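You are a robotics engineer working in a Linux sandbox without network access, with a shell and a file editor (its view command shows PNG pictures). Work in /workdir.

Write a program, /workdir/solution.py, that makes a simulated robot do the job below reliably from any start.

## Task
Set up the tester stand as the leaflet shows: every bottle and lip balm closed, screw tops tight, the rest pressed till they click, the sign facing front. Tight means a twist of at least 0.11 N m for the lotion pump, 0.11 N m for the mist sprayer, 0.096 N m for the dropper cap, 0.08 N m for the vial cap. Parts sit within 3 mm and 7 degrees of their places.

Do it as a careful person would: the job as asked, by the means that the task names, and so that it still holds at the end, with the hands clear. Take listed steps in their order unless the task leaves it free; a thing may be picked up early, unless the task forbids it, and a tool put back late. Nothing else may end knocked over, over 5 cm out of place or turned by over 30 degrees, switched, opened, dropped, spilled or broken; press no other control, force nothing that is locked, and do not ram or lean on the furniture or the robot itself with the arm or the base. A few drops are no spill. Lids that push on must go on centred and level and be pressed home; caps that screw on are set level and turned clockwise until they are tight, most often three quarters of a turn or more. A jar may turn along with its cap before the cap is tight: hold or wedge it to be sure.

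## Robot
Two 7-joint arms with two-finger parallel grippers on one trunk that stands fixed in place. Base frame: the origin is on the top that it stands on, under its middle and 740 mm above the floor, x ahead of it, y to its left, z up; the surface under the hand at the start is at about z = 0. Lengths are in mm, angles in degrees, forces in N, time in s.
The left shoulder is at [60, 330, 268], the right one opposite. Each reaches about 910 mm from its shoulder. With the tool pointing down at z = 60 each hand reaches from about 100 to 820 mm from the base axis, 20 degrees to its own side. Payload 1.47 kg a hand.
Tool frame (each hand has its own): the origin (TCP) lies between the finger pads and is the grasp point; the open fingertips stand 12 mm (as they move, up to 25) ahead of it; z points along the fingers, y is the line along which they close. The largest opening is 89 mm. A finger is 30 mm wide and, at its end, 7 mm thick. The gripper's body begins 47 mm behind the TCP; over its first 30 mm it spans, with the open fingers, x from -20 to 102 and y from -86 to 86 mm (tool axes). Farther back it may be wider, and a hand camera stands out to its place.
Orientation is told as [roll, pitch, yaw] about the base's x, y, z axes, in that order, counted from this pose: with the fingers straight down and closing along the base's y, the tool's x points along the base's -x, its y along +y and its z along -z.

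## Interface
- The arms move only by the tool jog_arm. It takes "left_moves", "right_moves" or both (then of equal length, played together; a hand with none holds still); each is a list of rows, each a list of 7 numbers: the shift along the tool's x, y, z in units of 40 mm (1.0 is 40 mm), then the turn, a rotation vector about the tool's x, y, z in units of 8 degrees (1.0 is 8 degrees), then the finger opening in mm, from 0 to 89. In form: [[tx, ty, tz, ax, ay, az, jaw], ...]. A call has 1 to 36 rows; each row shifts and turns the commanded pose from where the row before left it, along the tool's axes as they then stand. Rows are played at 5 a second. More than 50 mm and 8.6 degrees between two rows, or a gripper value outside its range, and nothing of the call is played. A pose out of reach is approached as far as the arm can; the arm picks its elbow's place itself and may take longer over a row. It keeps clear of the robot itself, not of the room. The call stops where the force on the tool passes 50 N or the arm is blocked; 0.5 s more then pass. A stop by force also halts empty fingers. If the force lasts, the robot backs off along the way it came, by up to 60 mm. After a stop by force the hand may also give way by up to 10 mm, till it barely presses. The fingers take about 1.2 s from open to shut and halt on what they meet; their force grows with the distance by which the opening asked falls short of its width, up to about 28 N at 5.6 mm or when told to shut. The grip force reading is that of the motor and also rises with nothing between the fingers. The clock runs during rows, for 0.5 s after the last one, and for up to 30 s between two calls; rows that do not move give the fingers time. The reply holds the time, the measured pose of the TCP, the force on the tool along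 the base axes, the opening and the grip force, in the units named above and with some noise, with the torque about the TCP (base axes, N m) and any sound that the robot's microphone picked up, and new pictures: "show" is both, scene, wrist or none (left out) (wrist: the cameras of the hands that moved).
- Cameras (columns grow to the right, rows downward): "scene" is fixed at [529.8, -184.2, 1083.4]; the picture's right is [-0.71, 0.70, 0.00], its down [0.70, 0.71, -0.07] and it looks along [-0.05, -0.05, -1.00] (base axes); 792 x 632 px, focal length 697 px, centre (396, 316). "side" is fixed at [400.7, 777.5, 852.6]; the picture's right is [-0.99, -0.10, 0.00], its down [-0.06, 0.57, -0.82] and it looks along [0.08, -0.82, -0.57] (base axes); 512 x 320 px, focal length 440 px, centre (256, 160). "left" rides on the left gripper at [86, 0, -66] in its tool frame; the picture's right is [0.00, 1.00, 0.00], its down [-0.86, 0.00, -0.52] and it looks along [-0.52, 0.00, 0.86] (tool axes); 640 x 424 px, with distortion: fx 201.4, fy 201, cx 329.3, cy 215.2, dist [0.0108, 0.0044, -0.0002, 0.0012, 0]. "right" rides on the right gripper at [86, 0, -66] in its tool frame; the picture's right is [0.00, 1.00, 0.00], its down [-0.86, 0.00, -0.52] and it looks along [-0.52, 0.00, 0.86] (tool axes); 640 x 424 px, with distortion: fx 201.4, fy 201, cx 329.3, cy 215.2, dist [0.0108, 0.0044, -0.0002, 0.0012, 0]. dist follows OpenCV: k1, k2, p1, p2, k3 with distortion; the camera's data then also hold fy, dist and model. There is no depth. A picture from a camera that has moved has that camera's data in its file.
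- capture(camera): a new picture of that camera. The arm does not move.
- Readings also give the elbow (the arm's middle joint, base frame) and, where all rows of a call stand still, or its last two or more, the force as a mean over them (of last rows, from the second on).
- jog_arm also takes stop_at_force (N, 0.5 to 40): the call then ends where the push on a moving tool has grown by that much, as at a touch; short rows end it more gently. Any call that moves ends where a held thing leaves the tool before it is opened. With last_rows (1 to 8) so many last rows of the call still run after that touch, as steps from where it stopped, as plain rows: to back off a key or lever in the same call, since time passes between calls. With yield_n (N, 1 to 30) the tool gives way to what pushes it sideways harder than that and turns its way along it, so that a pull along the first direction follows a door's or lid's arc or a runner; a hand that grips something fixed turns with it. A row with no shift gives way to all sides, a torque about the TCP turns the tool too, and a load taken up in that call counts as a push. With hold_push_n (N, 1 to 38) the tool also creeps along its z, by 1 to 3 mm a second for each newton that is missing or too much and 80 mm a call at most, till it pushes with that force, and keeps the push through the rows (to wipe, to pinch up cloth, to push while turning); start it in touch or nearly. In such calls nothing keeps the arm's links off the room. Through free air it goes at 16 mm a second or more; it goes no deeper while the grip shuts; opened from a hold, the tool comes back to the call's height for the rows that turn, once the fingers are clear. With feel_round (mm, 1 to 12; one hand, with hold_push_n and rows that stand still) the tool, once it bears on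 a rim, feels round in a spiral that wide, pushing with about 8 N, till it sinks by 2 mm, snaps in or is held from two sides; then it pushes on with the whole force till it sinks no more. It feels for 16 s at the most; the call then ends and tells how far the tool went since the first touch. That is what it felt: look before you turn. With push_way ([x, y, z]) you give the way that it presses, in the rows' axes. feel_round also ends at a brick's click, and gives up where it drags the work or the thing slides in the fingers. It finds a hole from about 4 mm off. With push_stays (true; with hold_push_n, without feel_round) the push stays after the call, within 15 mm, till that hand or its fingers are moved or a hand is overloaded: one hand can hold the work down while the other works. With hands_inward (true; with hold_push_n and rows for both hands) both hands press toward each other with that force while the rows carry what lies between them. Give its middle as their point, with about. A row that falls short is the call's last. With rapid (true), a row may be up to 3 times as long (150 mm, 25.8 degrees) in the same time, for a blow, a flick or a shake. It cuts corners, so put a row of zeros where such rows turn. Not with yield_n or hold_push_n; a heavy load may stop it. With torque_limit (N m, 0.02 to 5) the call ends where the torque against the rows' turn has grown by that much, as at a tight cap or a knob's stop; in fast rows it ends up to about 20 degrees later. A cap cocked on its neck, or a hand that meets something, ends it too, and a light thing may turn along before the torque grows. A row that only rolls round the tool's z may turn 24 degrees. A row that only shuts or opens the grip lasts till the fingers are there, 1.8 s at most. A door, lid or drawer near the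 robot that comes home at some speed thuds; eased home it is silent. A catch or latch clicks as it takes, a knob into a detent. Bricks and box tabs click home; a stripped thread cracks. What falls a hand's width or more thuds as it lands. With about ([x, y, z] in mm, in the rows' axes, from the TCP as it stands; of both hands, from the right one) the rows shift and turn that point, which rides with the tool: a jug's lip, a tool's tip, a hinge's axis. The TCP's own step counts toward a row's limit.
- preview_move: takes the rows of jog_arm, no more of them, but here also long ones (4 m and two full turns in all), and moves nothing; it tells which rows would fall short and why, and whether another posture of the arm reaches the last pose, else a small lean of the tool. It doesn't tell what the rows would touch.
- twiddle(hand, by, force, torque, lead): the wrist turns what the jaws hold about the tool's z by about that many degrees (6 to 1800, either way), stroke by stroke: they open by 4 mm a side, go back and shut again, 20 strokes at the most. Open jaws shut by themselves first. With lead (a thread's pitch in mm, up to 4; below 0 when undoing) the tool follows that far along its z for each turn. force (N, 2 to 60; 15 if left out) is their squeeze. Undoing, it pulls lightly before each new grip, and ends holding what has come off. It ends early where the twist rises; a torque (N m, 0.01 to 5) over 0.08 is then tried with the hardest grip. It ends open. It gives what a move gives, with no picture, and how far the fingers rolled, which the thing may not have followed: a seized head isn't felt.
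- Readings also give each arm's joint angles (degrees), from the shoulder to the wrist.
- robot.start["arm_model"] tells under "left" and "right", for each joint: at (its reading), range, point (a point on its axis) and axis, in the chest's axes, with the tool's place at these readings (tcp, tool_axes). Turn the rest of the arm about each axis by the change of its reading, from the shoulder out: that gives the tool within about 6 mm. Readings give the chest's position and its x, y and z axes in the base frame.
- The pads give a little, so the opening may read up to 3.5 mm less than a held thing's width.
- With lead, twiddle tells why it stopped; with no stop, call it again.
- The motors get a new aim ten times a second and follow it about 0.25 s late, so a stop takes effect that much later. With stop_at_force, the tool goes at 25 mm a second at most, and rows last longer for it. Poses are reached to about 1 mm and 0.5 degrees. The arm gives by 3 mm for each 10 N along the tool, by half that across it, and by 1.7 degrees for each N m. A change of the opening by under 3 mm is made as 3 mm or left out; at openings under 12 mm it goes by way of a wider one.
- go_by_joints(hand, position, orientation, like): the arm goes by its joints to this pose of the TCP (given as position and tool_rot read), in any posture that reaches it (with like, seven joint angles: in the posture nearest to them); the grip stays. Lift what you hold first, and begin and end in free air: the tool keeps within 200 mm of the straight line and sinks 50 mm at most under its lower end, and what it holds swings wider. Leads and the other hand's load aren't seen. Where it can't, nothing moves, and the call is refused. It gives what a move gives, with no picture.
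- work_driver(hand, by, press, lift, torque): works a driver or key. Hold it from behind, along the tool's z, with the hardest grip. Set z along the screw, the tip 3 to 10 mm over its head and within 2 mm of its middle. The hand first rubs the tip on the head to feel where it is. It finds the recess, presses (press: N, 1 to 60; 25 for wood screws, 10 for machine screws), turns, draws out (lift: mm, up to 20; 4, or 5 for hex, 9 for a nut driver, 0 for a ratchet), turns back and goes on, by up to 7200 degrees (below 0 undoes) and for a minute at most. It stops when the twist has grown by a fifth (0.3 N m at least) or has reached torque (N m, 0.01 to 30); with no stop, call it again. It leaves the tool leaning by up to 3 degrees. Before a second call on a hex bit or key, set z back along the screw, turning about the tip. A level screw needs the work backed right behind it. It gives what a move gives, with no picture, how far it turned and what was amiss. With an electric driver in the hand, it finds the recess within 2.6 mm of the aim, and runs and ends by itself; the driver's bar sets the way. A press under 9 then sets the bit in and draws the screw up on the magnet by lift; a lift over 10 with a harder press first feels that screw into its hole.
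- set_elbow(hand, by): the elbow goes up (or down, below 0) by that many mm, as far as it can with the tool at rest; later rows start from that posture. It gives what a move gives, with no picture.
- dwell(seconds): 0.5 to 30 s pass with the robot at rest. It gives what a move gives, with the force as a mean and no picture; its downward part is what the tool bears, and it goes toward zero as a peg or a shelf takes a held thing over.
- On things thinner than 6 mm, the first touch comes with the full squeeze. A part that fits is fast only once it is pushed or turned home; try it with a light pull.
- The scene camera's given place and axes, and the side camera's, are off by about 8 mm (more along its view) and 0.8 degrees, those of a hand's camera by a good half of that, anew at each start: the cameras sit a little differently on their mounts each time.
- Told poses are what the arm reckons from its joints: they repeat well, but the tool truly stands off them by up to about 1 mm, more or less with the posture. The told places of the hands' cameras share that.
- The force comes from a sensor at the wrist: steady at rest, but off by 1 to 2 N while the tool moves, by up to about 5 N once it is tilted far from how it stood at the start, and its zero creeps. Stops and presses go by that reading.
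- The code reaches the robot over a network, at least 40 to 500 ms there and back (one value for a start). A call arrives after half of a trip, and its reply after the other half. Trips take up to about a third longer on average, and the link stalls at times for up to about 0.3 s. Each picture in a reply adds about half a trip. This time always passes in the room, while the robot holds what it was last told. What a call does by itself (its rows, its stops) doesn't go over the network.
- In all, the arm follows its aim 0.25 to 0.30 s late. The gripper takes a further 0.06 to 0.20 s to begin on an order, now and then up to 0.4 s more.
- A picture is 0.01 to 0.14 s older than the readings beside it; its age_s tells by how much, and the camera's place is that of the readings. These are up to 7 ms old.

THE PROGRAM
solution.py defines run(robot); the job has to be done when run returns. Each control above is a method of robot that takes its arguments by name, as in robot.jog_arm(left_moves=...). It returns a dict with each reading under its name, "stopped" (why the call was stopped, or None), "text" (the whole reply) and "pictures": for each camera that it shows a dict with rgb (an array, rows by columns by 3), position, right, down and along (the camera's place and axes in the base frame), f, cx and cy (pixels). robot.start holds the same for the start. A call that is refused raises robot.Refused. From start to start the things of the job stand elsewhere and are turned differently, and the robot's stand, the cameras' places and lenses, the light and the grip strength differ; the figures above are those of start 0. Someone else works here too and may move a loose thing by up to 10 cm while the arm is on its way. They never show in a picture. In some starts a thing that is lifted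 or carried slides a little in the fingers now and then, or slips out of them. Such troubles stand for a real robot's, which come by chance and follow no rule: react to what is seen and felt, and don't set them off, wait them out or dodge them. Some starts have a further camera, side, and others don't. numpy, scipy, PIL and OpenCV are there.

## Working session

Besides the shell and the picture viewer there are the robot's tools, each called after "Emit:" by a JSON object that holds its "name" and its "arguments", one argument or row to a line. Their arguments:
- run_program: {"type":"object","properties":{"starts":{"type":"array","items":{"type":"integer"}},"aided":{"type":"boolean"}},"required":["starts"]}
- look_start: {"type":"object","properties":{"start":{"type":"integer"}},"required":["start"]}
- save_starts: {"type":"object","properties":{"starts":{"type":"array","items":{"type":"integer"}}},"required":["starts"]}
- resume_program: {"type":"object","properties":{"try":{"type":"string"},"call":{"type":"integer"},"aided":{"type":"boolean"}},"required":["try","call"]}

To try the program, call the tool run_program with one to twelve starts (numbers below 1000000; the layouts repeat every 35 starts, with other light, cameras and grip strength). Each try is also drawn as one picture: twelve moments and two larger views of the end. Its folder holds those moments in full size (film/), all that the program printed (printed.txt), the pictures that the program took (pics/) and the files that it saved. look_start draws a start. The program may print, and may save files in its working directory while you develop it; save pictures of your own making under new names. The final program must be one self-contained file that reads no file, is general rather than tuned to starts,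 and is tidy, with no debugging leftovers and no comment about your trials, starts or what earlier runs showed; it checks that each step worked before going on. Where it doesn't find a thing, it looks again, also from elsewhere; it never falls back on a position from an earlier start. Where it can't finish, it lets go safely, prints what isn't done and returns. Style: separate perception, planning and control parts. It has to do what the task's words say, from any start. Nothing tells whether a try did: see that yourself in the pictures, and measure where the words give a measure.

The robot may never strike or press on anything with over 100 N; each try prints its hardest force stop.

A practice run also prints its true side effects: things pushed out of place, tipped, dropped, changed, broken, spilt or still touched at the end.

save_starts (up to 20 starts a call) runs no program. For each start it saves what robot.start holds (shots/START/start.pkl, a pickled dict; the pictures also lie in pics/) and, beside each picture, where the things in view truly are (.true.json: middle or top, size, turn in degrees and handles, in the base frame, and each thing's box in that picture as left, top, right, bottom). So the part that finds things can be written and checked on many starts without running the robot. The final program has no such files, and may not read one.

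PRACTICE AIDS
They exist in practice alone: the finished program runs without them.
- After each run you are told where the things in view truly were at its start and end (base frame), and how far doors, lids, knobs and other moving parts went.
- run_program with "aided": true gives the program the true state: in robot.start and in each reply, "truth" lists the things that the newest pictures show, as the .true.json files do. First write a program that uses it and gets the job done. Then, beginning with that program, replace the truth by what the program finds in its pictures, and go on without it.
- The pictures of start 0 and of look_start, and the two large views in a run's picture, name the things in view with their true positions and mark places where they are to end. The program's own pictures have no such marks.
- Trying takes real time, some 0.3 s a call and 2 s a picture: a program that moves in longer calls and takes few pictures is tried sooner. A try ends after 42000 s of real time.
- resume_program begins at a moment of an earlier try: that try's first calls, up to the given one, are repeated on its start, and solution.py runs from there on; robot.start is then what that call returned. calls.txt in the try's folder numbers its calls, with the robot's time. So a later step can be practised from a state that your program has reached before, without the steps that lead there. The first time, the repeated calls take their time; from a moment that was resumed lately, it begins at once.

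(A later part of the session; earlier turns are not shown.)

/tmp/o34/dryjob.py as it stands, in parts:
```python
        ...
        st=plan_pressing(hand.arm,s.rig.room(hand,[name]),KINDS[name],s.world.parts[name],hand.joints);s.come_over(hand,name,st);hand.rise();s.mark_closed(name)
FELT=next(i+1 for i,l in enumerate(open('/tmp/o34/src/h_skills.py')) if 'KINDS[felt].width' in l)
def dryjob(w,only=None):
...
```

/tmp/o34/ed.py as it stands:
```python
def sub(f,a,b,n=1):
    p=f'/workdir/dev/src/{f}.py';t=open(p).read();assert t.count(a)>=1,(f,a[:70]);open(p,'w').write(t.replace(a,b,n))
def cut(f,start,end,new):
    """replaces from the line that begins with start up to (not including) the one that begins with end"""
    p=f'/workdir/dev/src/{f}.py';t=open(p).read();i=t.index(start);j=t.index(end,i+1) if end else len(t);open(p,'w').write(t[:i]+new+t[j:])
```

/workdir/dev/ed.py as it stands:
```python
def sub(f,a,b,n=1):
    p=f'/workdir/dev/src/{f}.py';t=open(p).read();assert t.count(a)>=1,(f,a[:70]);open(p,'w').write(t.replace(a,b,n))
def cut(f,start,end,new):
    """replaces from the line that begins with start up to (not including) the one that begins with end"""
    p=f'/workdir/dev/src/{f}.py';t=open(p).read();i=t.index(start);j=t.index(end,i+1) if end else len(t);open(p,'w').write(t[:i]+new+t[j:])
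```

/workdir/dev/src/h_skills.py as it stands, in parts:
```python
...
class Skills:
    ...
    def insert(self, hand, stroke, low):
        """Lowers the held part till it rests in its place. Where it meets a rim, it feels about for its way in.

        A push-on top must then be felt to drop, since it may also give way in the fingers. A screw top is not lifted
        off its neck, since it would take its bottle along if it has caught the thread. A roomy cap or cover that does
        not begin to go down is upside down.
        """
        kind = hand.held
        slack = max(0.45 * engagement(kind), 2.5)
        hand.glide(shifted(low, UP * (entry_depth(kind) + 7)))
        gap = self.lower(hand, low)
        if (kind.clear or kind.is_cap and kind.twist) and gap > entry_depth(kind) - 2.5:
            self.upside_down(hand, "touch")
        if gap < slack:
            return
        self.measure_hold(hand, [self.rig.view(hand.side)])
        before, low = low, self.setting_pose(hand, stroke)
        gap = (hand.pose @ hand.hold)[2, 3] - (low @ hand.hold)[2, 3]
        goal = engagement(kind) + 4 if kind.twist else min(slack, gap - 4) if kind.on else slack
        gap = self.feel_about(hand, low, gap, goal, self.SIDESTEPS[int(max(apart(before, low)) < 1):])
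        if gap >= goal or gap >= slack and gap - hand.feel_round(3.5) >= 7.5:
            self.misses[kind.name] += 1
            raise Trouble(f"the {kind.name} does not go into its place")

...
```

Emit:
{"name": "run_program", "arguments": {
  "starts": [54,55]
}}

```text
start 54: the program ran to its end; ended at 2328 s after 1249 calls; force stops 0; side effects: none; picture: runs/039_start54/film.png
truly, at the start (base frame, mm): lotion bottle middle [591.0, -527.0, 53.0], turned 135.0 degrees; mist bottle middle [666.0, -597.0, 48.0], turned -27.0 degrees; serum bottle middle [738.0, -684.0, 14.0], turned 46.0 degrees; scent vial middle [566.0, -191.0, 40.0], turned 130.0 degrees; lip balm tube middle [647.0, -706.0, 8.0], turned 136.0 degrees; lip balm tube middle [809.0, -512.0, 38.0], turned -96.0 degrees; lip balm tube middle [622.0, -253.0, 38.0], turned 87.0 degrees; lip balm tube middle [684.0, -358.0, 38.0], turned -112.0 degrees; header sign middle [432.0, -417.0, 63.0], turned 135.0 degrees; lotion pump middle [168.0, -100.0, 13.0], turned 149.0 degrees; wide clear cover middle [196.0, -248.0, 14.0], turned -108.0 degrees; mist sprayer middle [274.0, -218.0, 60.0], turned 135.0 degrees; slim clear cover middle [222.0, -283.0, 11.0], turned 102.0 degrees; dropper cap middle [323.0, 2.0, 12.0], turned 134.0 degrees; roller insert middle [256.0, -182.0, 15.0], turned -7.0 degrees; vial cap middle [316.0, -187.0, 19.0], turned 28.0 degrees
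truly, at the end (base frame, mm): lotion bottle middle [570.0, -410.0, 79.0], turned 117.0 degrees; mist bottle middle [522.0, -362.0, 74.0], turned -65.0 degrees; serum bottle middle [478.0, -316.0, 66.0], turned 41.0 degrees; scent vial middle [436.0, -275.0, 66.0], turned 105.0 degrees; lip balm tube middle [612.0, -365.0, 46.0], turned 111.0 degrees; lip balm tube middle [569.0, -323.0, 46.0], turned 154.0 degrees; lip balm tube middle [527.0, -281.0, 46.0], turned 78.0 degrees; lip balm tube middle [484.0, -238.0, 46.0], turned -102.0 degrees; header sign middle [475.0, -375.0, 89.0], turned 135.0 degrees; lotion pump middle [570.0, -410.0, 97.0], turned 114.0 degrees; wide clear cover middle [570.0, -410.0, 141.0], turned -50.0 degrees; mist sprayer middle [522.0, -362.0, 92.0], turned 177.0 degrees; slim clear cover middle [522.0, -362.0, 131.0], turned 58.0 degrees; dropper cap middle [478.0, -316.0, 85.0], turned 58.0 degrees; roller insert middle [436.0, -275.0, 101.0], turned 57.0 degrees; vial cap middle [436.0, -275.0, 101.0], turned 49.0 degrees
Trouble: the wide cover does not go into its place.
Trouble: the right arm was stopped on its way (stopped (right hand): the held thing left the tool; the commanded pose is now the measured one).
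Putting down: the slim cover slipped out of the fingers.
Trouble: the purple cap does not go into its place.
The stand is set up.
CPU 220 WALL 3344 calls 1249

start 55: the program ran to its end; ended at 1972 s after 1181 calls; force stops 0; side effects: none; picture: runs/039_start55/film.png
truly, at the start (base frame, mm): lotion bottle middle [591.0, -527.0, 53.0], turned 135.0 degrees; mist bottle middle [638.0, -588.0, 48.0], turned 129.0 degrees; serum bottle middle [756.0, -676.0, 14.0], turned 45.0 degrees; scent vial middle [813.0, -440.0, 40.0], turned 7.0 degrees; lip balm tube middle [655.0, -498.0, 38.0], turned -39.0 degrees; lip balm tube middle [564.0, -209.0, 38.0], turned -97.0 degrees; lip balm tube middle [722.0, -582.0, 38.0], turned 144.0 degrees; lip balm tube middle [545.0, -579.0, 30.0], turned 95.0 degrees; header sign middle [432.0, -417.0, 63.0], turned 135.0 degrees; lotion pump middle [97.0, -192.0, 14.0], turned -24.0 degrees; wide clear cover middle [200.0, -247.0, 12.0], turned -47.0 degrees; mist sprayer middle [274.0, -218.0, 60.0], turned 135.0 degrees; slim clear cover middle [306.0, -251.0, 19.0], turned -44.0 degrees; dropper cap middle [236.0, -284.0, 12.0], turned -104.0 degrees; roller insert middle [248.0, -77.0, 8.0], turned 27.0 degrees; vial cap middle [346.0, -22.0, 19.0], turned -61.0 degrees
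truly, at the end (base frame, mm): lotion bottle middle [570.0, -408.0, 79.0], turned 138.0 degrees; mist bottle middle [523.0, -361.0, 74.0], turned -66.0 degrees; serum bottle middle [477.0, -315.0, 66.0], turned 24.0 degrees; scent vial middle [436.0, -274.0, 66.0], turned -120.0 degrees; lip balm tube middle [611.0, -365.0, 46.0], turned -39.0 degrees; lip balm tube middle [570.0, -322.0, 46.0], turned -138.0 degrees; lip balm tube middle [527.0, -280.0, 46.0], turned -165.0 degrees; lip balm tube middle [485.0, -238.0, 46.0], turned 125.0 degrees; header sign middle [476.0, -375.0, 89.0], turned 135.0 degrees; lotion pump middle [570.0, -408.0, 97.0], turned -141.0 degrees; wide clear cover middle [570.0, -408.0, 141.0], turned -97.0 degrees; mist sprayer middle [523.0, -361.0, 92.0], turned 0.0 degrees; slim clear cover middle [523.0, -361.0, 131.0], turned 72.0 degrees; dropper cap middle [477.0, -315.0, 85.0], turned 67.0 degrees; roller insert middle [436.0, -274.0, 101.0], turned 146.0 degrees; vial cap middle [436.0, -274.0, 101.0], turned 54.0 degrees
The stand is set up.
CPU 226 WALL 3103 calls 1181
```

```bash
cd /workdir/runs; grep -nE "Trouble|Putting|NUDGE|PLAN (slim|roller|wide|purple cap)|INSERT (slim|roller|wide|purple cap)|PRESS" 039_start54/out.txt | cut -c1-170; echo; grep -nE "Trouble|Putting|NUDGE|PLAN (slim|purple cap)|LOCATE slim|INSERT slim|PRESS" 039_start55/out.txt | cut -c1-170
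```

```text
563:PLAN roller insert 19.9 right span15 [-17.    0.   11.3] (-228, 11, 27, 5.2) (-315, 55, 33, 1.1)
594:PLAN roller insert 9.8 right span15 [-23.3   0.   20.5] (-310, 0, 33, 0.5) (-245, 90, 33, 4.6)
623:INSERT roller insert gap 1.5 foot 92.3 [ 0.1 -0.3]
641:PRESS roller insert first 0.5 last -0.6 top 111.1 1
657:PLAN wide cover 11.9 right span25 [15.7 -0.  29.1] (-125, -30, 37, 9.1) (-25, -30, 43, 1.2)
688:INSERT wide cover gap 5.8 foot 134.2 [-0.3  0.4]
694:INSERT wide cover gap 5.2 foot 133.6 [0.3 0.7]
698:INSERT wide cover gap 5.8 foot 134.2 [0.3 0.5]
702:INSERT wide cover gap 5.2 foot 133.6 [ 0.1 -0.3]
706:INSERT wide cover gap 5.8 foot 134.1 [0.2 0.1]
710:INSERT wide cover gap 4.7 foot 133.1 [ 0.4 -0.7]
714:INSERT wide cover gap 5.6 foot 134.0 [0.1 0. ]
718:INSERT wide cover gap 6.0 foot 134.4 [ 0.4 -0.2]
719:Trouble: the wide cover does not go into its place.
738:PLAN wide cover 1.3 right span25 [ 0.   0.  29.4] (-95, 0, 43, 0.6) (-85, 0, 43, 0.6)
766:INSERT wide cover gap 4.3 foot 132.6 [0. 0.]
784:PRESS wide cover first 0.1 last -1.0 top 154.1 1
797:PLAN slim cover 17.5 right span22 [17.7 -0.  13.7] (-93, -30, 40, 7.6) (0, -30, 40, 0.5)
813:Trouble: the right arm was stopped on its way (stopped (right hand): the held thing left the tool; the commanded pose is now the measured one).
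814:Putting down: the slim cover slipped out of the fingers.
835:PLAN slim cover 20.5 right span22 [18.   0.  20.5] (-221, 0, 40, 12.8) (0, 0, 40, 1.4)
876:PLAN slim cover 5.1 right span22 [-21.    0.   17.5] (-179, 0, 40, 0.5) (-245, 90, 40, 2.4)
904:INSERT slim cover gap -0.3 foot 118.1 [ 0.5 -0.2]
923:PRESS slim cover first 0.1 last -1.0 top 144.3 1
1286:PRESS pink cap first 0.7 last -0.5 top 79.8 1
1342:PRESS yellow cap first 0.5 last -0.7 top 79.8 1
1399:PRESS green cap first 0.8 last -0.2 top 80.0 1
1411:PLAN purple cap 21.9 right span17 [-3.5  0.  20.5] (-179, 0, 35, 10.3) (-90, 0, 35, 1.2)
1455:PLAN purple cap 10.8 right span17 [-18.5   0.   21.3] (-267, -5, 35, 1.3) (-225, 85, 35, 5.0)
1487:INSERT purple cap gap 8.0 foot 71.7 [ 0.1 -0.5]
1490:Trouble: the purple cap does not go into its place.
1513:PLAN purple cap 8.0 right span17 [-18.5   0.   21.3] (-135, -5, 35, 0.5) (-205, 85, 35, 3.0)
1541:INSERT purple cap gap -0.4 foot 63.3 [ 0.1 -0.3]
1561:PRESS purple cap first 0.4 last -0.8 top 79.9 1

659:PRESS roller insert first 0.3 last -1.1 top 111.0 1
755:PRESS wide cover first 0.6 last -0.6 top 154.4 1
767:LOCATE slim cover set() [205.8  90.5  18.9] [-0.4  0.6 -1.1] h53 t90
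782:PLAN purple cap 13.7 right span17 [16.6 -0.  26.3] (-215, -40, 35, 4.3) (-45, -40, 35, 1.2)
820:LOCATE slim cover set() [206.   90.2  19. ] [0.1 0.3 0.1] h52 t91
829:NUDGE slim cover 20.0 of 20 None
841:LOCATE slim cover set() [202.4 110.2  18.8] [ 0.7 -0.9 -0.2] h59 t90
842:PLAN slim cover 22.0 right span22 [ 1.3  0.  19.6] (-256, -10, 34, 11.7) (-315, -10, 40, 1.3)
884:LOCATE slim cover set() [260.7 -80.8  18.3] [ 0.2  2.6 -1.1] h-1 t90
885:PLAN slim cover 5.1 right span22 [-20.8   0.   22.8] (-136, -10, 40, 0.4) (-245, 80, 40, 2.0)
913:INSERT slim cover gap 7.0 foot 124.7 [ 0.3 -0.3]
919:INSERT slim cover gap 6.2 foot 123.9 [ 0.5 -0.4]
923:INSERT slim cover gap 6.4 foot 124.2 [ 0.4 -0.3]
927:INSERT slim cover gap 0.2 foot 117.9 [-0.2  0. ]
947:PRESS slim cover first 1.0 last -0.3 top 144.3 1
1280:PRESS pink cap first 0.8 last -0.2 top 79.9 1
1344:PRESS yellow cap first 1.1 last -0.0 top 80.2 1
1406:PRESS green cap first 0.7 last -0.4 top 80.0 1
1419:PLAN purple cap 4.0 right span17 [-0.  -0.  28.5] (5, 0, 35, 1.1) (35, 0, 35, 1.1)
1463:PRESS purple cap first 1.4 last 0.1 top 80.1 1
```

View /workdir/runs/039_start54/film.png

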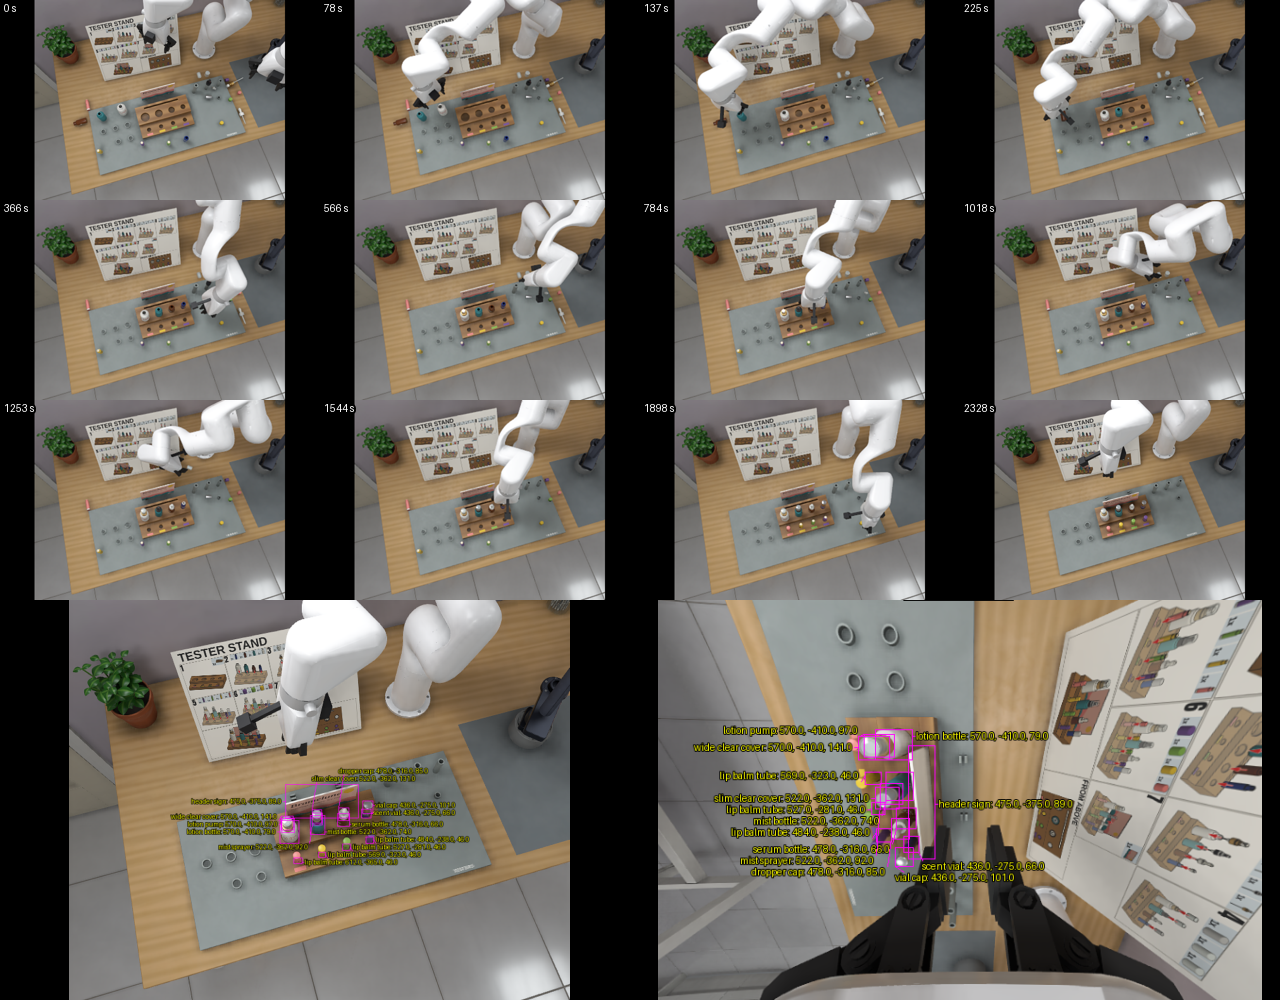

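```bash
cd /workdir/dev; python - <<'E'
from ed import *
sub('h_skills','''min(slack, gap - 4) if kind.on else slack''','''min(slack, gap - 4) if kind.on and not kind.clear else slack''')
sub('h_skills','''        A push-on top must then be felt to drop, since it may also give way in the fingers. A screw top is not lifted
        off its neck, since it would take its bottle along if it has caught the thread. A roomy cap or cover that does
        not begin to go down is upside down.
''','''        A small push-on top must then be felt to drop, since it may also give way in the fingers. A screw top is not
        lifted off its neck, since it would take its bottle along if it has caught the thread. A roomy cap or cover
        that does not begin to go down is upside down.
''')
E
cp -r src old/src_039
(python dryjob.py 3 $(seq 0 2 34) > /tmp/d0.txt 2>&1 &); timeout 570 python dryjob.py 3 $(seq 1 2 33) > /tmp/d1.txt 2>&1 & sleep 560; cut -c1-260 /tmp/d0.txt /tmp/d1.txt
```

```text
0 34s undone [] staged ['lotion pump', 'dropper cap', 'pink cap'] dear ['pink cap 20.9'] {'!!!': 1} []
2 123s undone [] staged ['serum bottle', 'roller insert'] dear ['roller insert 24.1'] {} []
4 56s undone [] staged ['vial cap', 'lotion pump'] dear ['vial cap 20.9'] {} []
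6 65s undone [] staged ['yellow tube', 'purple tube'] dear ['vial cap 23.0', 'purple tube 21.8'] {'!!!': 1} []
8 67s undone [] staged ['lotion pump'] dear ['dropper cap 20.3', 'roller insert 22.7'] {} []
10 90s undone [] staged ['dropper cap', 'purple cap', 'roller insert'] dear ['dropper cap 22.4', 'roller insert 21.4'] {} []
1 47s undone [] staged ['roller insert', 'dropper cap'] dear ['roller insert 22.6', 'dropper cap 21.1'] {} []
3 76s undone [] staged ['slim cover', 'lotion pump', 'roller insert', 'wide cover'] dear ['lotion pump 20.4', 'roller insert 24.9', 'wide cover 21.2'] {} []
5 50s undone [] staged ['lotion pump', 'dropper cap', 'roller insert'] dear [] {} []
7 107s undone [] staged ['lotion pump', 'dropper cap', 'roller insert'] dear ['lotion pump 21.7', 'dropper cap 23.0', 'roller insert 21.9', 'slim cover 27.1'] {'!!!': 1} []
9 38s undone [] staged ['lotion pump'] dear ['lotion pump 21.7'] {} []
11 71s undone [] staged ['slim cover', 'lotion pump'] dear ['slim cover 25.7', 'lotion pump 20.8'] {} []
13 33s undone [] staged ['lotion pump', 'roller insert'] dear [] {} []
15 105s undone [] staged ['roller insert', 'slim cover'] dear ['lotion pump 20.5'] {} []
```

```bash
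cd /workdir/dev; (python dryjob.py 3 $(seq 17 2 33) > /tmp/d1.txt 2>&1 &); sleep 575; cut -c1-200 /tmp/d0.txt /tmp/d1.txt | tail -n +7; free -m
```

```text
12 125s undone [] staged ['lotion pump', 'purple cap', 'roller insert', 'dropper cap', 'vial cap', 'pink tube'] dear ['roller insert 25.3', 'dropper cap 36.5'] {} []
14 74s undone [] staged ['lotion pump', 'dropper cap'] dear ['dropper cap 24.8'] {} []
16 52s undone [] staged ['dropper cap', 'slim cover'] dear ['dropper cap 25.8'] {} []
18 58s undone [] staged ['dropper cap'] dear ['serum bottle 21.8', 'roller insert 23.5'] {} []
20 94s undone [] staged ['vial cap', 'serum bottle', 'pink cap', 'wide cover'] dear ['lotion pump 22.7', 'slim cover 21.4'] {} []
22 29s undone [] staged ['slim cover'] dear [] {} []
24 29s undone [] staged ['lotion pump'] dear [] {} []
26 135s undone [] staged ['dropper cap', 'vial cap', 'roller insert', 'slim cover'] dear ['roller insert 30.2'] {} []
28 29s undone [] staged ['dropper cap', 'roller insert', 'lotion pump'] dear [] {} []
30 44s undone [] staged ['lotion pump', 'slim cover'] dear [] {} []
17 43s undone [] staged ['roller insert', 'vial cap'] dear [] {} []
19 63s undone [] staged ['lotion pump', 'roller insert', 'slim cover'] dear ['roller insert 26.2'] {} []
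21 33s undone [] staged ['vial cap'] dear [] {} []
23 61s undone [] staged ['roller insert', 'pink tube'] dear ['slim cover 20.9'] {} []
25 82s undone [] staged ['roller insert', 'purple tube'] dear ['purple tube 20.9'] {} []
27 60s undone [] staged ['serum bottle', 'dropper cap', 'roller insert'] dear [] {} []
29 66s undone [] staged ['lotion pump', 'green cap', 'roller insert', 'wide cover'] dear ['lotion pump 21.2', 'roller insert 29.8'] {} []
31 57s undone [] staged ['dropper cap', 'vial cap'] dear ['roller insert 26.4'] {} []
33 25s undone [] staged [] dear [] {} []
               total        used        free      shared  buff/cache   available
Mem:            3984        1625        2411          13         145        2359
Swap:              0           0           0
```

```bash
cd /workdir/dev; sleep 60; tail -2 /tmp/d0.txt | cut -c1-200; ps aux --sort=-rss | head -4 | cut -c1-160; python build.py
```

```text
30 44s undone [] staged ['lotion pump', 'slim cover'] dear [] {} []
32 73s undone [] staged ['lotion pump', 'dropper cap'] dear ['vial cap 21.7'] {} []
USER       PID %CPU %MEM    VSZ   RSS TTY      STAT START   TIME COMMAND
root         1  0.3  0.3  69080 15740 ?        S<Ll Dec30   7:36 /process_api --firecracker-init --addr 0.0.0.0:2024 --max-ws-buffer-size 32768 --block-local-co
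3419 lines
```

```bash
sleep 20; tail -1 /tmp/d0.txt | cut -c1-200; pkill -f dryjob.py; sleep 1; free -m | head -2
```

```text
34 49s undone [] staged ['slim cover', 'dropper cap'] dear ['dropper cap 24.6'] {} []
               total        used        free      shared  buff/cache   available
Mem:            3984         336        3699          13         144        3647
```

Emit:
{"name": "run_program", "arguments": {
  "starts": [36,37,39,43,58,60,61,62,63,64]
}}

```text
start 36: the program ran to its end; ended at 1824 s after 1085 calls; force stops 0; side effects: none; picture: runs/040_start36/film.png
truly, at the start (base frame, mm): lotion bottle middle [572.0, -481.0, 53.0], turned 48.0 degrees; mist bottle middle [605.0, -541.0, 48.0], turned 135.0 degrees; serum bottle middle [647.0, -583.0, 40.0], turned 135.0 degrees; scent vial middle [668.0, -475.0, 40.0], turned 114.0 degrees; lip balm tube middle [549.0, -530.0, 38.0], turned -104.0 degrees; lip balm tube middle [714.0, -407.0, 38.0], turned -67.0 degrees; lip balm tube middle [703.0, -564.0, 38.0], turned 72.0 degrees; lip balm tube middle [553.0, -609.0, 8.0], turned -46.0 degrees; header sign middle [396.0, -382.0, 63.0], turned 135.0 degrees; lotion pump middle [385.0, -3.0, 22.0], turned -147.0 degrees; wide clear cover middle [417.0, -101.0, 22.0], turned 180.0 degrees; mist sprayer middle [239.0, -182.0, 60.0], turned 135.0 degrees; slim clear cover middle [295.0, 59.0, 11.0], turned 150.0 degrees; dropper cap middle [112.0, -154.0, 12.0], turned -102.0 degrees; roller insert middle [165.0, -122.0, 15.0], turned -119.0 degrees; vial cap middle [166.0, -6.0, 11.0], turned 112.0 degrees
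truly, at the end (base frame, mm): lotion bottle middle [534.0, -374.0, 79.0], turned -11.0 degrees; mist bottle middle [487.0, -326.0, 74.0], turned 134.0 degrees; serum bottle middle [442.0, -280.0, 66.0], turned -142.0 degrees; scent vial middle [400.0, -240.0, 66.0], turned 101.0 degrees; lip balm tube middle [577.0, -330.0, 46.0], turned -93.0 degrees; lip balm tube middle [534.0, -287.0, 46.0], turned -107.0 degrees; lip balm tube middle [491.0, -246.0, 46.0], turned 42.0 degrees; lip balm tube middle [449.0, -203.0, 46.0], turned 47.0 degrees; header sign middle [440.0, -340.0, 89.0], turned 135.0 degrees; lotion pump middle [534.0, -374.0, 97.0], turned 35.0 degrees; wide clear cover middle [534.0, -374.0, 141.0], turned 132.0 degrees; mist sprayer middle [487.0, -326.0, 92.0], turned 163.0 degrees; slim clear cover middle [487.0, -326.0, 131.0], turned 68.0 degrees; dropper cap middle [442.0, -280.0, 85.0], turned 122.0 degrees; roller insert middle [400.0, -240.0, 101.0], turned 60.0 degrees; vial cap middle [400.0, -240.0, 101.0], turned 105.0 degrees
Trouble: there is no room for the fingers at the dropper cap.
The stand is set up.
CPU 178 WALL 3047 calls 1085

start 37: the program ran to its end; ended at 1667 s after 1001 calls; force stops 0; side effects: none; picture: runs/040_start37/film.png
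truly, at the start (base frame, mm): lotion bottle middle [591.0, -527.0, 53.0], turned 135.0 degrees; mist bottle middle [640.0, -576.0, 48.0], turned 135.0 degrees; serum bottle middle [752.0, -669.0, 14.0], turned -131.0 degrees; scent vial middle [725.0, -341.0, 40.0], turned -158.0 degrees; lip balm tube middle [790.0, -427.0, 38.0], turned -138.0 degrees; lip balm tube middle [678.0, -540.0, 38.0], turned 177.0 degrees; lip balm tube middle [651.0, -631.0, 38.0], turned 179.0 degrees; lip balm tube middle [676.0, -663.0, 38.0], turned -127.0 degrees; header sign middle [432.0, -417.0, 63.0], turned 135.0 degrees; lotion pump middle [299.0, -148.0, 22.0], turned 25.0 degrees; wide clear cover middle [458.0, -99.0, 22.0], turned 171.0 degrees; mist sprayer middle [274.0, -218.0, 60.0], turned 135.0 degrees; slim clear cover middle [373.0, -186.0, 19.0], turned -134.0 degrees; dropper cap middle [352.0, -44.0, 20.0], turned -82.0 degrees; roller insert middle [166.0, -149.0, 8.0], turned -14.0 degrees; vial cap middle [336.0, 49.0, 11.0], turned 147.0 degrees
truly, at the end (base frame, mm): lotion bottle middle [571.0, -409.0, 79.0], turned 140.0 degrees; mist bottle middle [523.0, -360.0, 74.0], turned 119.0 degrees; serum bottle middle [478.0, -315.0, 66.0], turned 118.0 degrees; scent vial middle [436.0, -275.0, 66.0], turned 178.0 degrees; lip balm tube middle [611.0, -365.0, 46.0], turned 111.0 degrees; lip balm tube middle [569.0, -323.0, 46.0], turned 147.0 degrees; lip balm tube middle [527.0, -280.0, 46.0], turned 128.0 degrees; lip balm tube middle [485.0, -238.0, 46.0], turned -86.0 degrees; header sign middle [475.0, -375.0, 89.0], turned 135.0 degrees; lotion pump middle [571.0, -409.0, 97.0], turned 42.0 degrees; wide clear cover middle [571.0, -409.0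, 141.0], turned 132.0 degrees; mist sprayer middle [523.0, -360.0, 92.0], turned -176.0 degrees; slim clear cover middle [523.0, -360.0, 131.0], turned 82.0 degrees; dropper cap middle [478.0, -315.0, 85.0], turned -30.0 degrees; roller insert middle [436.0, -275.0, 101.0], turned 99.0 degrees; vial cap middle [436.0, -275.0, 101.0], turned 63.0 degrees
The stand is set up.
CPU 152 WALL 2935 calls 1001

start 39: the program ran to its end; ended at 1792 s after 1035 calls; force stops 0; side effects: none; picture: runs/040_start39/film.png
truly, at the start (base frame, mm): lotion bottle middle [568.0, -521.0, 53.0], turned 78.0 degrees; mist bottle middle [640.0, -576.0, 48.0], turned 135.0 degrees; serum bottle middle [704.0, -648.0, 40.0], turned -51.0 degrees; scent vial middle [682.0, -476.0, 40.0], turned -150.0 degrees; lip balm tube middle [600.0, -207.0, 38.0], turned 133.0 degrees; lip balm tube middle [756.0, -587.0, 38.0], turned -126.0 degrees; lip balm tube middle [652.0, -531.0, 38.0], turned -114.0 degrees; lip balm tube middle [696.0, -592.0, 38.0], turned -53.0 degrees; header sign middle [432.0, -417.0, 63.0], turned 135.0 degrees; lotion pump middle [212.0, -253.0, 22.0], turned -128.0 degrees; wide clear cover middle [344.0, 1.0, 22.0], turned 116.0 degrees; mist sprayer middle [274.0, -218.0, 60.0], turned 135.0 degrees; slim clear cover middle [416.0, -26.0, 19.0], turned -85.0 degrees; dropper cap middle [470.0, -126.0, 20.0], turned -56.0 degrees; roller insert middle [345.0, -155.0, 16.0], turned 56.0 degrees; vial cap middle [195.0, -182.0, 19.0], turned 13.0 degrees
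truly, at the end (base frame, mm): lotion bottle middle [570.0, -409.0, 79.0], turned 99.0 degrees; mist bottle middle [523.0, -360.0, 74.0], turned -21.0 degrees; serum bottle middle [478.0, -315.0, 66.0], turned 133.0 degrees; scent vial middle [436.0, -274.0, 66.0], turned -155.0 degrees; lip balm tube middle [612.0, -365.0, 46.0], turned 143.0 degrees; lip balm tube middle [569.0, -323.0, 46.0], turned 174.0 degrees; lip balm tube middle [527.0, -280.0, 46.0], turned -94.0 degrees; lip balm tube middle [485.0, -238.0, 46.0], turned -73.0 degrees; header sign middle [475.0, -375.0, 89.0], turned 135.0 degrees; lotion pump middle [570.0, -409.0, 97.0], turned 133.0 degrees; wide clear cover middle [570.0, -409.0, 141.0], turned 117.0 degrees; mist sprayer middle [523.0, -360.0, 92.0], turned -24.0 degrees; slim clear cover middle [523.0, -360.0, 131.0], turned 56.0 degrees; dropper cap middle [478.0, -315.0, 85.0], turned -48.0 degrees; roller insert middle [436.0, -274.0, 101.0], turned 60.0 degrees; vial cap middle [436.0, -274.0, 101.0], turned 98.0 degrees
The stand is set up.
CPU 169 WALL 3076 calls 1035

start 43: the program ran to its end; ended at 1833 s after 1017 calls; force stops 0; side effects: none; picture: runs/040_start43/film.png
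truly, at the start (base frame, mm): lotion bottle middle [591.0, -527.0, 53.0], turned 135.0 degrees; mist bottle middle [640.0, -593.0, 48.0], turned 46.0 degrees; serum bottle middle [683.0, -618.0, 40.0], turned 135.0 degrees; scent vial middle [772.0, -476.0, 40.0], turned 158.0 degrees; lip balm tube middle [622.0, -442.0, 38.0], turned -37.0 degrees; lip balm tube middle [656.0, -276.0, 38.0], turned 83.0 degrees; lip balm tube middle [794.0, -400.0, 38.0], turned 4.0 degrees; lip balm tube middle [724.0, -371.0, 38.0], turned -23.0 degrees; header sign middle [432.0, -417.0, 63.0], turned 135.0 degrees; lotion pump middle [270.0, -320.0, 14.0], turned 10.0 degrees; wide clear cover middle [480.0, -135.0, 22.0], turned -132.0 degrees; mist sprayer middle [274.0, -218.0, 60.0], turned 135.0 degrees; slim clear cover middle [374.0, 2.0, 19.0], turned -12.0 degrees; dropper cap middle [186.0, -244.0, 12.0], turned 169.0 degrees; roller insert middle [145.0, -131.0, 8.0], turned 126.0 degrees; vial cap middle [433.0, -65.0, 19.0], turned 115.0 degrees
truly, at the end (base frame, mm): lotion bottle middle [570.0, -410.0, 79.0], turned 129.0 degrees; mist bottle middle [522.0, -361.0, 74.0], turned 42.0 degrees; serum bottle middle [477.0, -317.0, 66.0], turned 90.0 degrees; scent vial middle [436.0, -275.0, 66.0], turned 48.0 degrees; lip balm tube middle [612.0, -365.0, 46.0], turned 44.0 degrees; lip balm tube middle [569.0, -322.0, 46.0], turned 53.0 degrees; lip balm tube middle [527.0, -280.0, 46.0], turned -95.0 degrees; lip balm tube middle [484.0, -237.0, 46.0], turned -74.0 degrees; header sign middle [475.0, -375.0, 89.0], turned 135.0 degrees; lotion pump middle [570.0, -410.0, 97.0], turned 141.0 degrees; wide clear cover middle [570.0, -410.0, 141.0],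 turned 178.0 degrees; mist sprayer middle [522.0, -361.0, 92.0], turned 178.0 degrees; slim clear cover middle [522.0, -361.0, 131.0], turned 91.0 degrees; dropper cap middle [477.0, -317.0, 85.0], turned 26.0 degrees; roller insert middle [436.0, -275.0, 101.0], turned 73.0 degrees; vial cap middle [436.0, -275.0, 101.0], turned 42.0 degrees
The stand is set up.
CPU 151 WALL 3100 calls 1017

start 58: the program ran to its end; ended at 1859 s after 1028 calls; force stops 0; side effects: none; picture: runs/040_start58/film.png
truly, at the start (base frame, mm): lotion bottle middle [585.0, -510.0, 53.0], turned -45.0 degrees; mist bottle middle [640.0, -576.0, 48.0], turned 135.0 degrees; serum bottle middle [683.0, -618.0, 40.0], turned 135.0 degrees; scent vial middle [813.0, -448.0, 40.0], turned 144.0 degrees; lip balm tube middle [620.0, -282.0, 38.0], turned 41.0 degrees; lip balm tube middle [485.0, -541.0, 8.0], turned -45.0 degrees; lip balm tube middle [785.0, -509.0, 38.0], turned -73.0 degrees; lip balm tube middle [736.0, -609.0, 38.0], turned 61.0 degrees; header sign middle [432.0, -417.0, 63.0], turned 135.0 degrees; lotion pump middle [275.0, -338.0, 12.0], turned -133.0 degrees; wide clear cover middle [242.0, -23.0, 14.0], turned -172.0 degrees; mist sprayer middle [274.0, -218.0, 60.0], turned 135.0 degrees; slim clear cover middle [187.0, -235.0, 11.0], turned 46.0 degrees; dropper cap middle [411.0, -84.0, 20.0], turned -68.0 degrees; roller insert middle [264.0, -156.0, 15.0], turned 49.0 degrees; vial cap middle [325.0, 54.0, 11.0], turned 76.0 degrees
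truly, at the end (base frame, mm): lotion bottle middle [570.0, -408.0, 79.0], turned -74.0 degrees; mist bottle middle [522.0, -361.0, 74.0], turned 96.0 degrees; serum bottle middle [477.0, -316.0, 66.0], turned 153.0 degrees; scent vial middle [436.0, -275.0, 66.0], turned 75.0 degrees; lip balm tube middle [611.0, -366.0, 46.0], turned 31.0 degrees; lip balm tube middle [569.0, -322.0, 46.0], turned 57.0 degrees; lip balm tube middle [527.0, -280.0, 46.0], turned 147.0 degrees; lip balm tube middle [485.0, -238.0, 46.0], turned 110.0 degrees; header sign middle [475.0, -375.0, 89.0], turned 135.0 degrees; lotion pump middle [570.0, -408.0, 97.0], turned 102.0 degrees; wide clear cover middle [570.0, -408.0, 141.0], turned 94.0 degrees; mist sprayer middle [522.0, -361.0, 92.0], turned 85.0 degrees; slim clear cover middle [522.0, -361.0, 131.0], turned 85.0 degrees; dropper cap middle [477.0, -316.0, 85.0], turned 82.0 degrees; roller insert middle [436.0, -275.0, 101.0], turned 71.0 degrees; vial cap middle [436.0, -275.0, 101.0], turned 59.0 degrees
The stand is set up.
CPU 172 WALL 2997 calls 1028

start 60: the program ran to its end; ended at 2301 s after 1110 calls; force stops 0; side effects: none; picture: runs/040_start60/film.png
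truly, at the start (base frame, mm): lotion bottle middle [555.0, -491.0, 53.0], turned 135.0 degrees; mist bottle middle [605.0, -541.0, 48.0], turned 135.0 degrees; serum bottle middle [694.0, -647.0, 14.0], turned -135.0 degrees; scent vial middle [666.0, -323.0, 40.0], turned -75.0 degrees; lip balm tube middle [562.0, -589.0, 30.0], turned -39.0 degrees; lip balm tube middle [595.0, -231.0, 38.0], turned 173.0 degrees; lip balm tube middle [809.0, -522.0, 8.0], turned -134.0 degrees; lip balm tube middle [641.0, -267.0, 38.0], turned -123.0 degrees; header sign middle [396.0, -382.0, 63.0], turned 135.0 degrees; lotion pump middle [372.0, 0.0, 22.0], turned -102.0 degrees; wide clear cover middle [178.0, -159.0, 22.0], turned -135.0 degrees; mist sprayer middle [239.0, -182.0, 60.0], turned 135.0 degrees; slim clear cover middle [305.0, -101.0, 19.0], turned -7.0 degrees; dropper cap middle [396.0, -40.0, 19.0], turned -110.0 degrees; roller insert middle [225.0, -263.0, 8.0], turned -4.0 degrees; vial cap middle [290.0, -31.0, 19.0], turned -124.0 degrees
truly, at the end (base frame, mm): lotion bottle middle [534.0, -373.0, 79.0], turned 151.0 degrees; mist bottle middle [487.0, -325.0, 74.0], turned -135.0 degrees; serum bottle middle [442.0, -280.0, 66.0], turned 147.0 degrees; scent vial middle [401.0, -239.0, 66.0], turned -105.0 degrees; lip balm tube middle [576.0, -330.0, 46.0], turned -29.0 degrees; lip balm tube middle [534.0, -287.0, 46.0], turned 123.0 degrees; lip balm tube middle [492.0, -245.0, 46.0], turned 136.0 degrees; lip balm tube middle [449.0, -202.0, 46.0], turned -113.0 degrees; header sign middle [440.0, -340.0, 89.0], turned 135.0 degrees; lotion pump middle [534.0, -373.0, 97.0], turned -73.0 degrees; wide clear cover middle [534.0, -373.0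, 141.0], turned 85.0 degrees; mist sprayer middle [487.0, -325.0, 92.0], turned -178.0 degrees; slim clear cover middle [487.0, -325.0, 131.0], turned -94.0 degrees; dropper cap middle [442.0, -280.0, 85.0], turned 56.0 degrees; roller insert middle [401.0, -239.0, 101.0], turned 79.0 degrees; vial cap middle [401.0, -239.0, 101.0], turned 105.0 degrees
Trouble: the right hand did not get where it was sent (stopped in row 2 (right hand): the force on the tool changed by as much as was asked; the commanded pose now lies on the row's line, as far along as the tool got).
Trouble: the right arm was stopped on its way (stopped (right hand): the held thing left the tool; the commanded pose is now the measured one).
Putting down: the mist bottle slipped out of the fingers.
The stand is set up.
CPU 245 WALL 3607 calls 1110

start 61: the program ran to its end; ended at 3279 s after 2082 calls; force stops 0; side effects: testers balm3 on the floor; picture: runs/040_start61/film.png
truly, at the start (base frame, mm): lotion bottle middle [591.0, -527.0, 53.0], turned 135.0 degrees; mist bottle middle [640.0, -576.0, 48.0], turned 135.0 degrees; serum bottle middle [683.0, -618.0, 40.0], turned 135.0 degrees; scent vial middle [506.0, -581.0, 10.0], turned -45.0 degrees; lip balm tube middle [803.0, -597.0, 8.0], turned 45.0 degrees; lip balm tube middle [714.0, -503.0, 38.0], turned -136.0 degrees; lip balm tube middle [624.0, -277.0, 38.0], turned -127.0 degrees; lip balm tube middle [774.0, -480.0, 38.0], turned -106.0 degrees; header sign middle [432.0, -417.0, 63.0], turned 135.0 degrees; lotion pump middle [395.0, -210.0, 22.0], turned -48.0 degrees; wide clear cover middle [384.0, -83.0, 22.0], turned 21.0 degrees; mist sprayer middle [274.0, -218.0, 60.0], turned 135.0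 degrees; slim clear cover middle [130.0, -224.0, 11.0], turned 64.0 degrees; dropper cap middle [365.0, -6.0, 20.0], turned -97.0 degrees; roller insert middle [235.0, -280.0, 8.0], turned 49.0 degrees; vial cap middle [238.0, -114.0, 19.0], turned 179.0 degrees
truly, at the end (base frame, mm): lotion bottle middle [569.0, -409.0, 79.0], turned 134.0 degrees; mist bottle middle [521.0, -361.0, 74.0], turned -175.0 degrees; serum bottle middle [476.0, -315.0, 66.0], turned 172.0 degrees; scent vial middle [436.0, -274.0, 66.0], turned 6.0 degrees; lip balm tube middle [611.0, -364.0, 46.0], turned -43.0 degrees; lip balm tube middle [569.0, -322.0, 46.0], turned 164.0 degrees; lip balm tube middle [527.0, -280.0, 46.0], turned -167.0 degrees; lip balm tube middle [746.0, -457.0, -731.0], turned 151.0 degrees; header sign middle [475.0, -375.0, 89.0], turned 135.0 degrees; lotion pump middle [569.0, -409.0, 97.0], turned 67.0 degrees; wide clear cover middle [569.0, -409.0, 141.0], turned -52.0 degrees; mist sprayer middle [521.0, -361.0, 92.0], turned -176.0 degrees; slim clear cover middle [521.0, -361.0, 131.0], turned 168.0 degrees; dropper cap middle [476.0, -315.0, 85.0], turned 175.0 degrees; vial cap middle [436.0, -274.0, 101.0], turned 60.0 degrees; balm cap middle [611.0, -364.0, 71.0], turned 100.0 degrees
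Trouble: the right arm was stopped on its way (stopped (right hand): the held thing left the tool; the commanded pose is now the measured one).
Putting down: the purple tube slipped out of the fingers.
Trouble: the purple tube is not to be found.
Trouble: the purple tube is not to be found.
Trouble: the purple tube is not to be found.
Trouble: the purple tube is not to be found.
Trouble: the purple tube is not to be found.
Trouble: the purple tube is not to be found.
Trouble: the purple tube is not to be found.
Not done: purple tube, purple cap.
CPU 369 WALL 4421 calls 2082

start 62: the program ran to its end; ended at 1746 s after 1042 calls; force stops 0; side effects: none; picture: runs/040_start62/film.png
truly, at the start (base frame, mm): lotion bottle middle [591.0, -527.0, 53.0], turned 135.0 degrees; mist bottle middle [640.0, -576.0, 48.0], turned 135.0 degrees; serum bottle middle [726.0, -707.0, 14.0], turned -135.0 degrees; scent vial middle [671.0, -329.0, 40.0], turned 177.0 degrees; lip balm tube middle [649.0, -639.0, 38.0], turned 26.0 degrees; lip balm tube middle [579.0, -577.0, 38.0], turned 128.0 degrees; lip balm tube middle [794.0, -425.0, 38.0], turned 5.0 degrees; lip balm tube middle [740.0, -362.0, 38.0], turned -68.0 degrees; header sign middle [432.0, -417.0, 63.0], turned 135.0 degrees; lotion pump middle [456.0, -150.0, 22.0], turned -146.0 degrees; wide clear cover middle [321.0, 48.0, 14.0], turned 160.0 degrees; mist sprayer middle [274.0, -218.0, 60.0], turned 135.0 degrees; slim clear cover middle [378.0, -22.0, 19.0], turned 47.0 degrees; dropper cap middle [255.0, -153.0, 20.0], turned -59.0 degrees; roller insert middle [193.0, -97.0, 8.0], turned -77.0 degrees; vial cap middle [368.0, -240.0, 19.0], turned 103.0 degrees
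truly, at the end (base frame, mm): lotion bottle middle [570.0, -409.0, 79.0], turned 121.0 degrees; mist bottle middle [522.0, -361.0, 74.0], turned 129.0 degrees; serum bottle middle [476.0, -317.0, 66.0], turned -118.0 degrees; scent vial middle [435.0, -276.0, 66.0], turned 155.0 degrees; lip balm tube middle [612.0, -366.0, 46.0], turned 5.0 degrees; lip balm tube middle [569.0, -323.0, 46.0], turned -23.0 degrees; lip balm tube middle [527.0, -280.0, 46.0], turned -145.0 degrees; lip balm tube middle [484.0, -238.0, 46.0], turned -98.0 degrees; header sign middle [474.0, -376.0, 89.0], turned 135.0 degrees; lotion pump middle [570.0, -409.0, 97.0], turned 119.0 degrees; wide clear cover middle [570.0, -409.0, 141.0], turned 63.0 degrees; mist sprayer middle [522.0, -361.0, 92.0], turned -174.0 degrees; slim clear cover middle [522.0, -361.0, 131.0], turned 56.0 degrees; dropper cap middle [476.0, -317.0, 85.0], turned 159.0 degrees; roller insert middle [435.0, -276.0, 101.0], turned 81.0 degrees; vial cap middle [435.0, -276.0, 101.0], turned 71.0 degrees
Trouble: the serum bottle is no longer as it was.
The stand is set up.
CPU 173 WALL 2886 calls 1042

start 63: the program ran to its end; ended at 1582 s after 968 calls; force stops 0; side effects: none; picture: runs/040_start63/film.png
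truly, at the start (base frame, mm): lotion bottle middle [586.0, -505.0, 53.0], turned -15.0 degrees; mist bottle middle [632.0, -556.0, 48.0], turned -134.0 degrees; serum bottle middle [712.0, -636.0, 40.0], turned -43.0 degrees; scent vial middle [604.0, -259.0, 40.0], turned 114.0 degrees; lip balm tube middle [662.0, -318.0, 38.0], turned 51.0 degrees; lip balm tube middle [706.0, -314.0, 38.0], turned -37.0 degrees; lip balm tube middle [704.0, -483.0, 38.0], turned 51.0 degrees; lip balm tube middle [657.0, -486.0, 38.0], turned -99.0 degrees; header sign middle [432.0, -417.0, 63.0], turned 135.0 degrees; lotion pump middle [400.0, -126.0, 22.0], turned -36.0 degrees; wide clear cover middle [438.0, -77.0, 22.0], turned -1.0 degrees; mist sprayer middle [274.0, -218.0, 60.0], turned 135.0 degrees; slim clear cover middle [193.0, -124.0, 11.0], turned 142.0 degrees; dropper cap middle [170.0, -189.0, 20.0], turned 19.0 degrees; roller insert middle [254.0, -92.0, 16.0], turned -41.0 degrees; vial cap middle [476.0, -114.0, 19.0], turned 30.0 degrees
truly, at the end (base frame, mm): lotion bottle middle [570.0, -408.0, 79.0], turned -10.0 degrees; mist bottle middle [522.0, -360.0, 74.0], turned 132.0 degrees; serum bottle middle [476.0, -315.0, 66.0], turned -52.0 degrees; scent vial middle [436.0, -274.0, 66.0], turned 75.0 degrees; lip balm tube middle [612.0, -365.0, 46.0], turned -48.0 degrees; lip balm tube middle [569.0, -322.0, 46.0], turned -87.0 degrees; lip balm tube middle [527.0, -280.0, 46.0], turned 51.0 degrees; lip balm tube middle [484.0, -238.0, 46.0], turned -88.0 degrees; header sign middle [475.0, -375.0, 89.0], turned 135.0 degrees; lotion pump middle [570.0, -408.0, 97.0], turned 67.0 degrees; wide clear cover middle [570.0, -408.0, 141.0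], turned -24.0 degrees; mist sprayer middle [522.0, -360.0, 92.0], turned 67.0 degrees; slim clear cover middle [522.0, -360.0, 131.0], turned 93.0 degrees; dropper cap middle [476.0, -315.0, 85.0], turned 103.0 degrees; roller insert middle [436.0, -274.0, 101.0], turned 84.0 degrees; vial cap middle [436.0, -274.0, 101.0], turned 48.0 degrees
The stand is set up.
CPU 145 WALL 2819 calls 968

start 64: the program ran to its end; ended at 1836 s after 1050 calls; force stops 0; side effects: none; picture: runs/040_start64/film.png
truly, at the start (base frame, mm): lotion bottle middle [591.0, -527.0, 53.0], turned 135.0 degrees; mist bottle middle [640.0, -576.0, 48.0], turned 135.0 degrees; serum bottle middle [683.0, -618.0, 40.0], turned 135.0 degrees; scent vial middle [746.0, -368.0, 40.0], turned -78.0 degrees; lip balm tube middle [768.0, -464.0, 38.0], turned 104.0 degrees; lip balm tube middle [600.0, -260.0, 38.0], turned 61.0 degrees; lip balm tube middle [567.0, -566.0, 38.0], turned 128.0 degrees; lip balm tube middle [531.0, -204.0, 38.0], turned -56.0 degrees; header sign middle [432.0, -417.0, 63.0], turned 135.0 degrees; lotion pump middle [261.0, -307.0, 13.0], turned -120.0 degrees; wide clear cover middle [202.0, -116.0, 12.0], turned 46.0 degrees; mist sprayer middle [274.0, -218.0, 60.0], turned 135.0 degrees; slim clear cover middle [261.0, -3.0, 11.0], turned 164.0 degrees; dropper cap middle [406.0, -93.0, 19.0], turned -80.0 degrees; roller insert middle [322.0, -238.0, 15.0], turned 66.0 degrees; vial cap middle [328.0, 5.0, 15.0], turned 167.0 degrees
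truly, at the end (base frame, mm): lotion bottle middle [571.0, -408.0, 79.0], turned 129.0 degrees; mist bottle middle [523.0, -361.0, 74.0], turned 115.0 degrees; serum bottle middle [476.0, -316.0, 66.0], turned 151.0 degrees; scent vial middle [436.0, -276.0, 66.0], turned -126.0 degrees; lip balm tube middle [611.0, -365.0, 46.0], turned 14.0 degrees; lip balm tube middle [569.0, -323.0, 46.0], turned 132.0 degrees; lip balm tube middle [527.0, -281.0, 46.0], turned 158.0 degrees; lip balm tube middle [484.0, -237.0, 46.0], turned -76.0 degrees; header sign middle [475.0, -375.0, 89.0], turned 135.0 degrees; lotion pump middle [571.0, -408.0, 97.0], turned 66.0 degrees; wide clear cover middle [571.0, -408.0, 141.0], turned 5.0 degrees; mist sprayer middle [523.0, -361.0, 92.0], turned 141.0 degrees; slim clear cover middle [523.0, -361.0, 131.0], turned 63.0 degrees; dropper cap middle [476.0, -316.0, 85.0], turned 36.0 degrees; vial cap middle [436.0, -276.0, 101.0], turned 61.0 degrees; balm cap middle [611.0, -365.0, 71.0], turned -25.0 degrees
Trouble: the wide cover is held upside down.
The stand is set up.
CPU 243 WALL 3149 calls 1050
```

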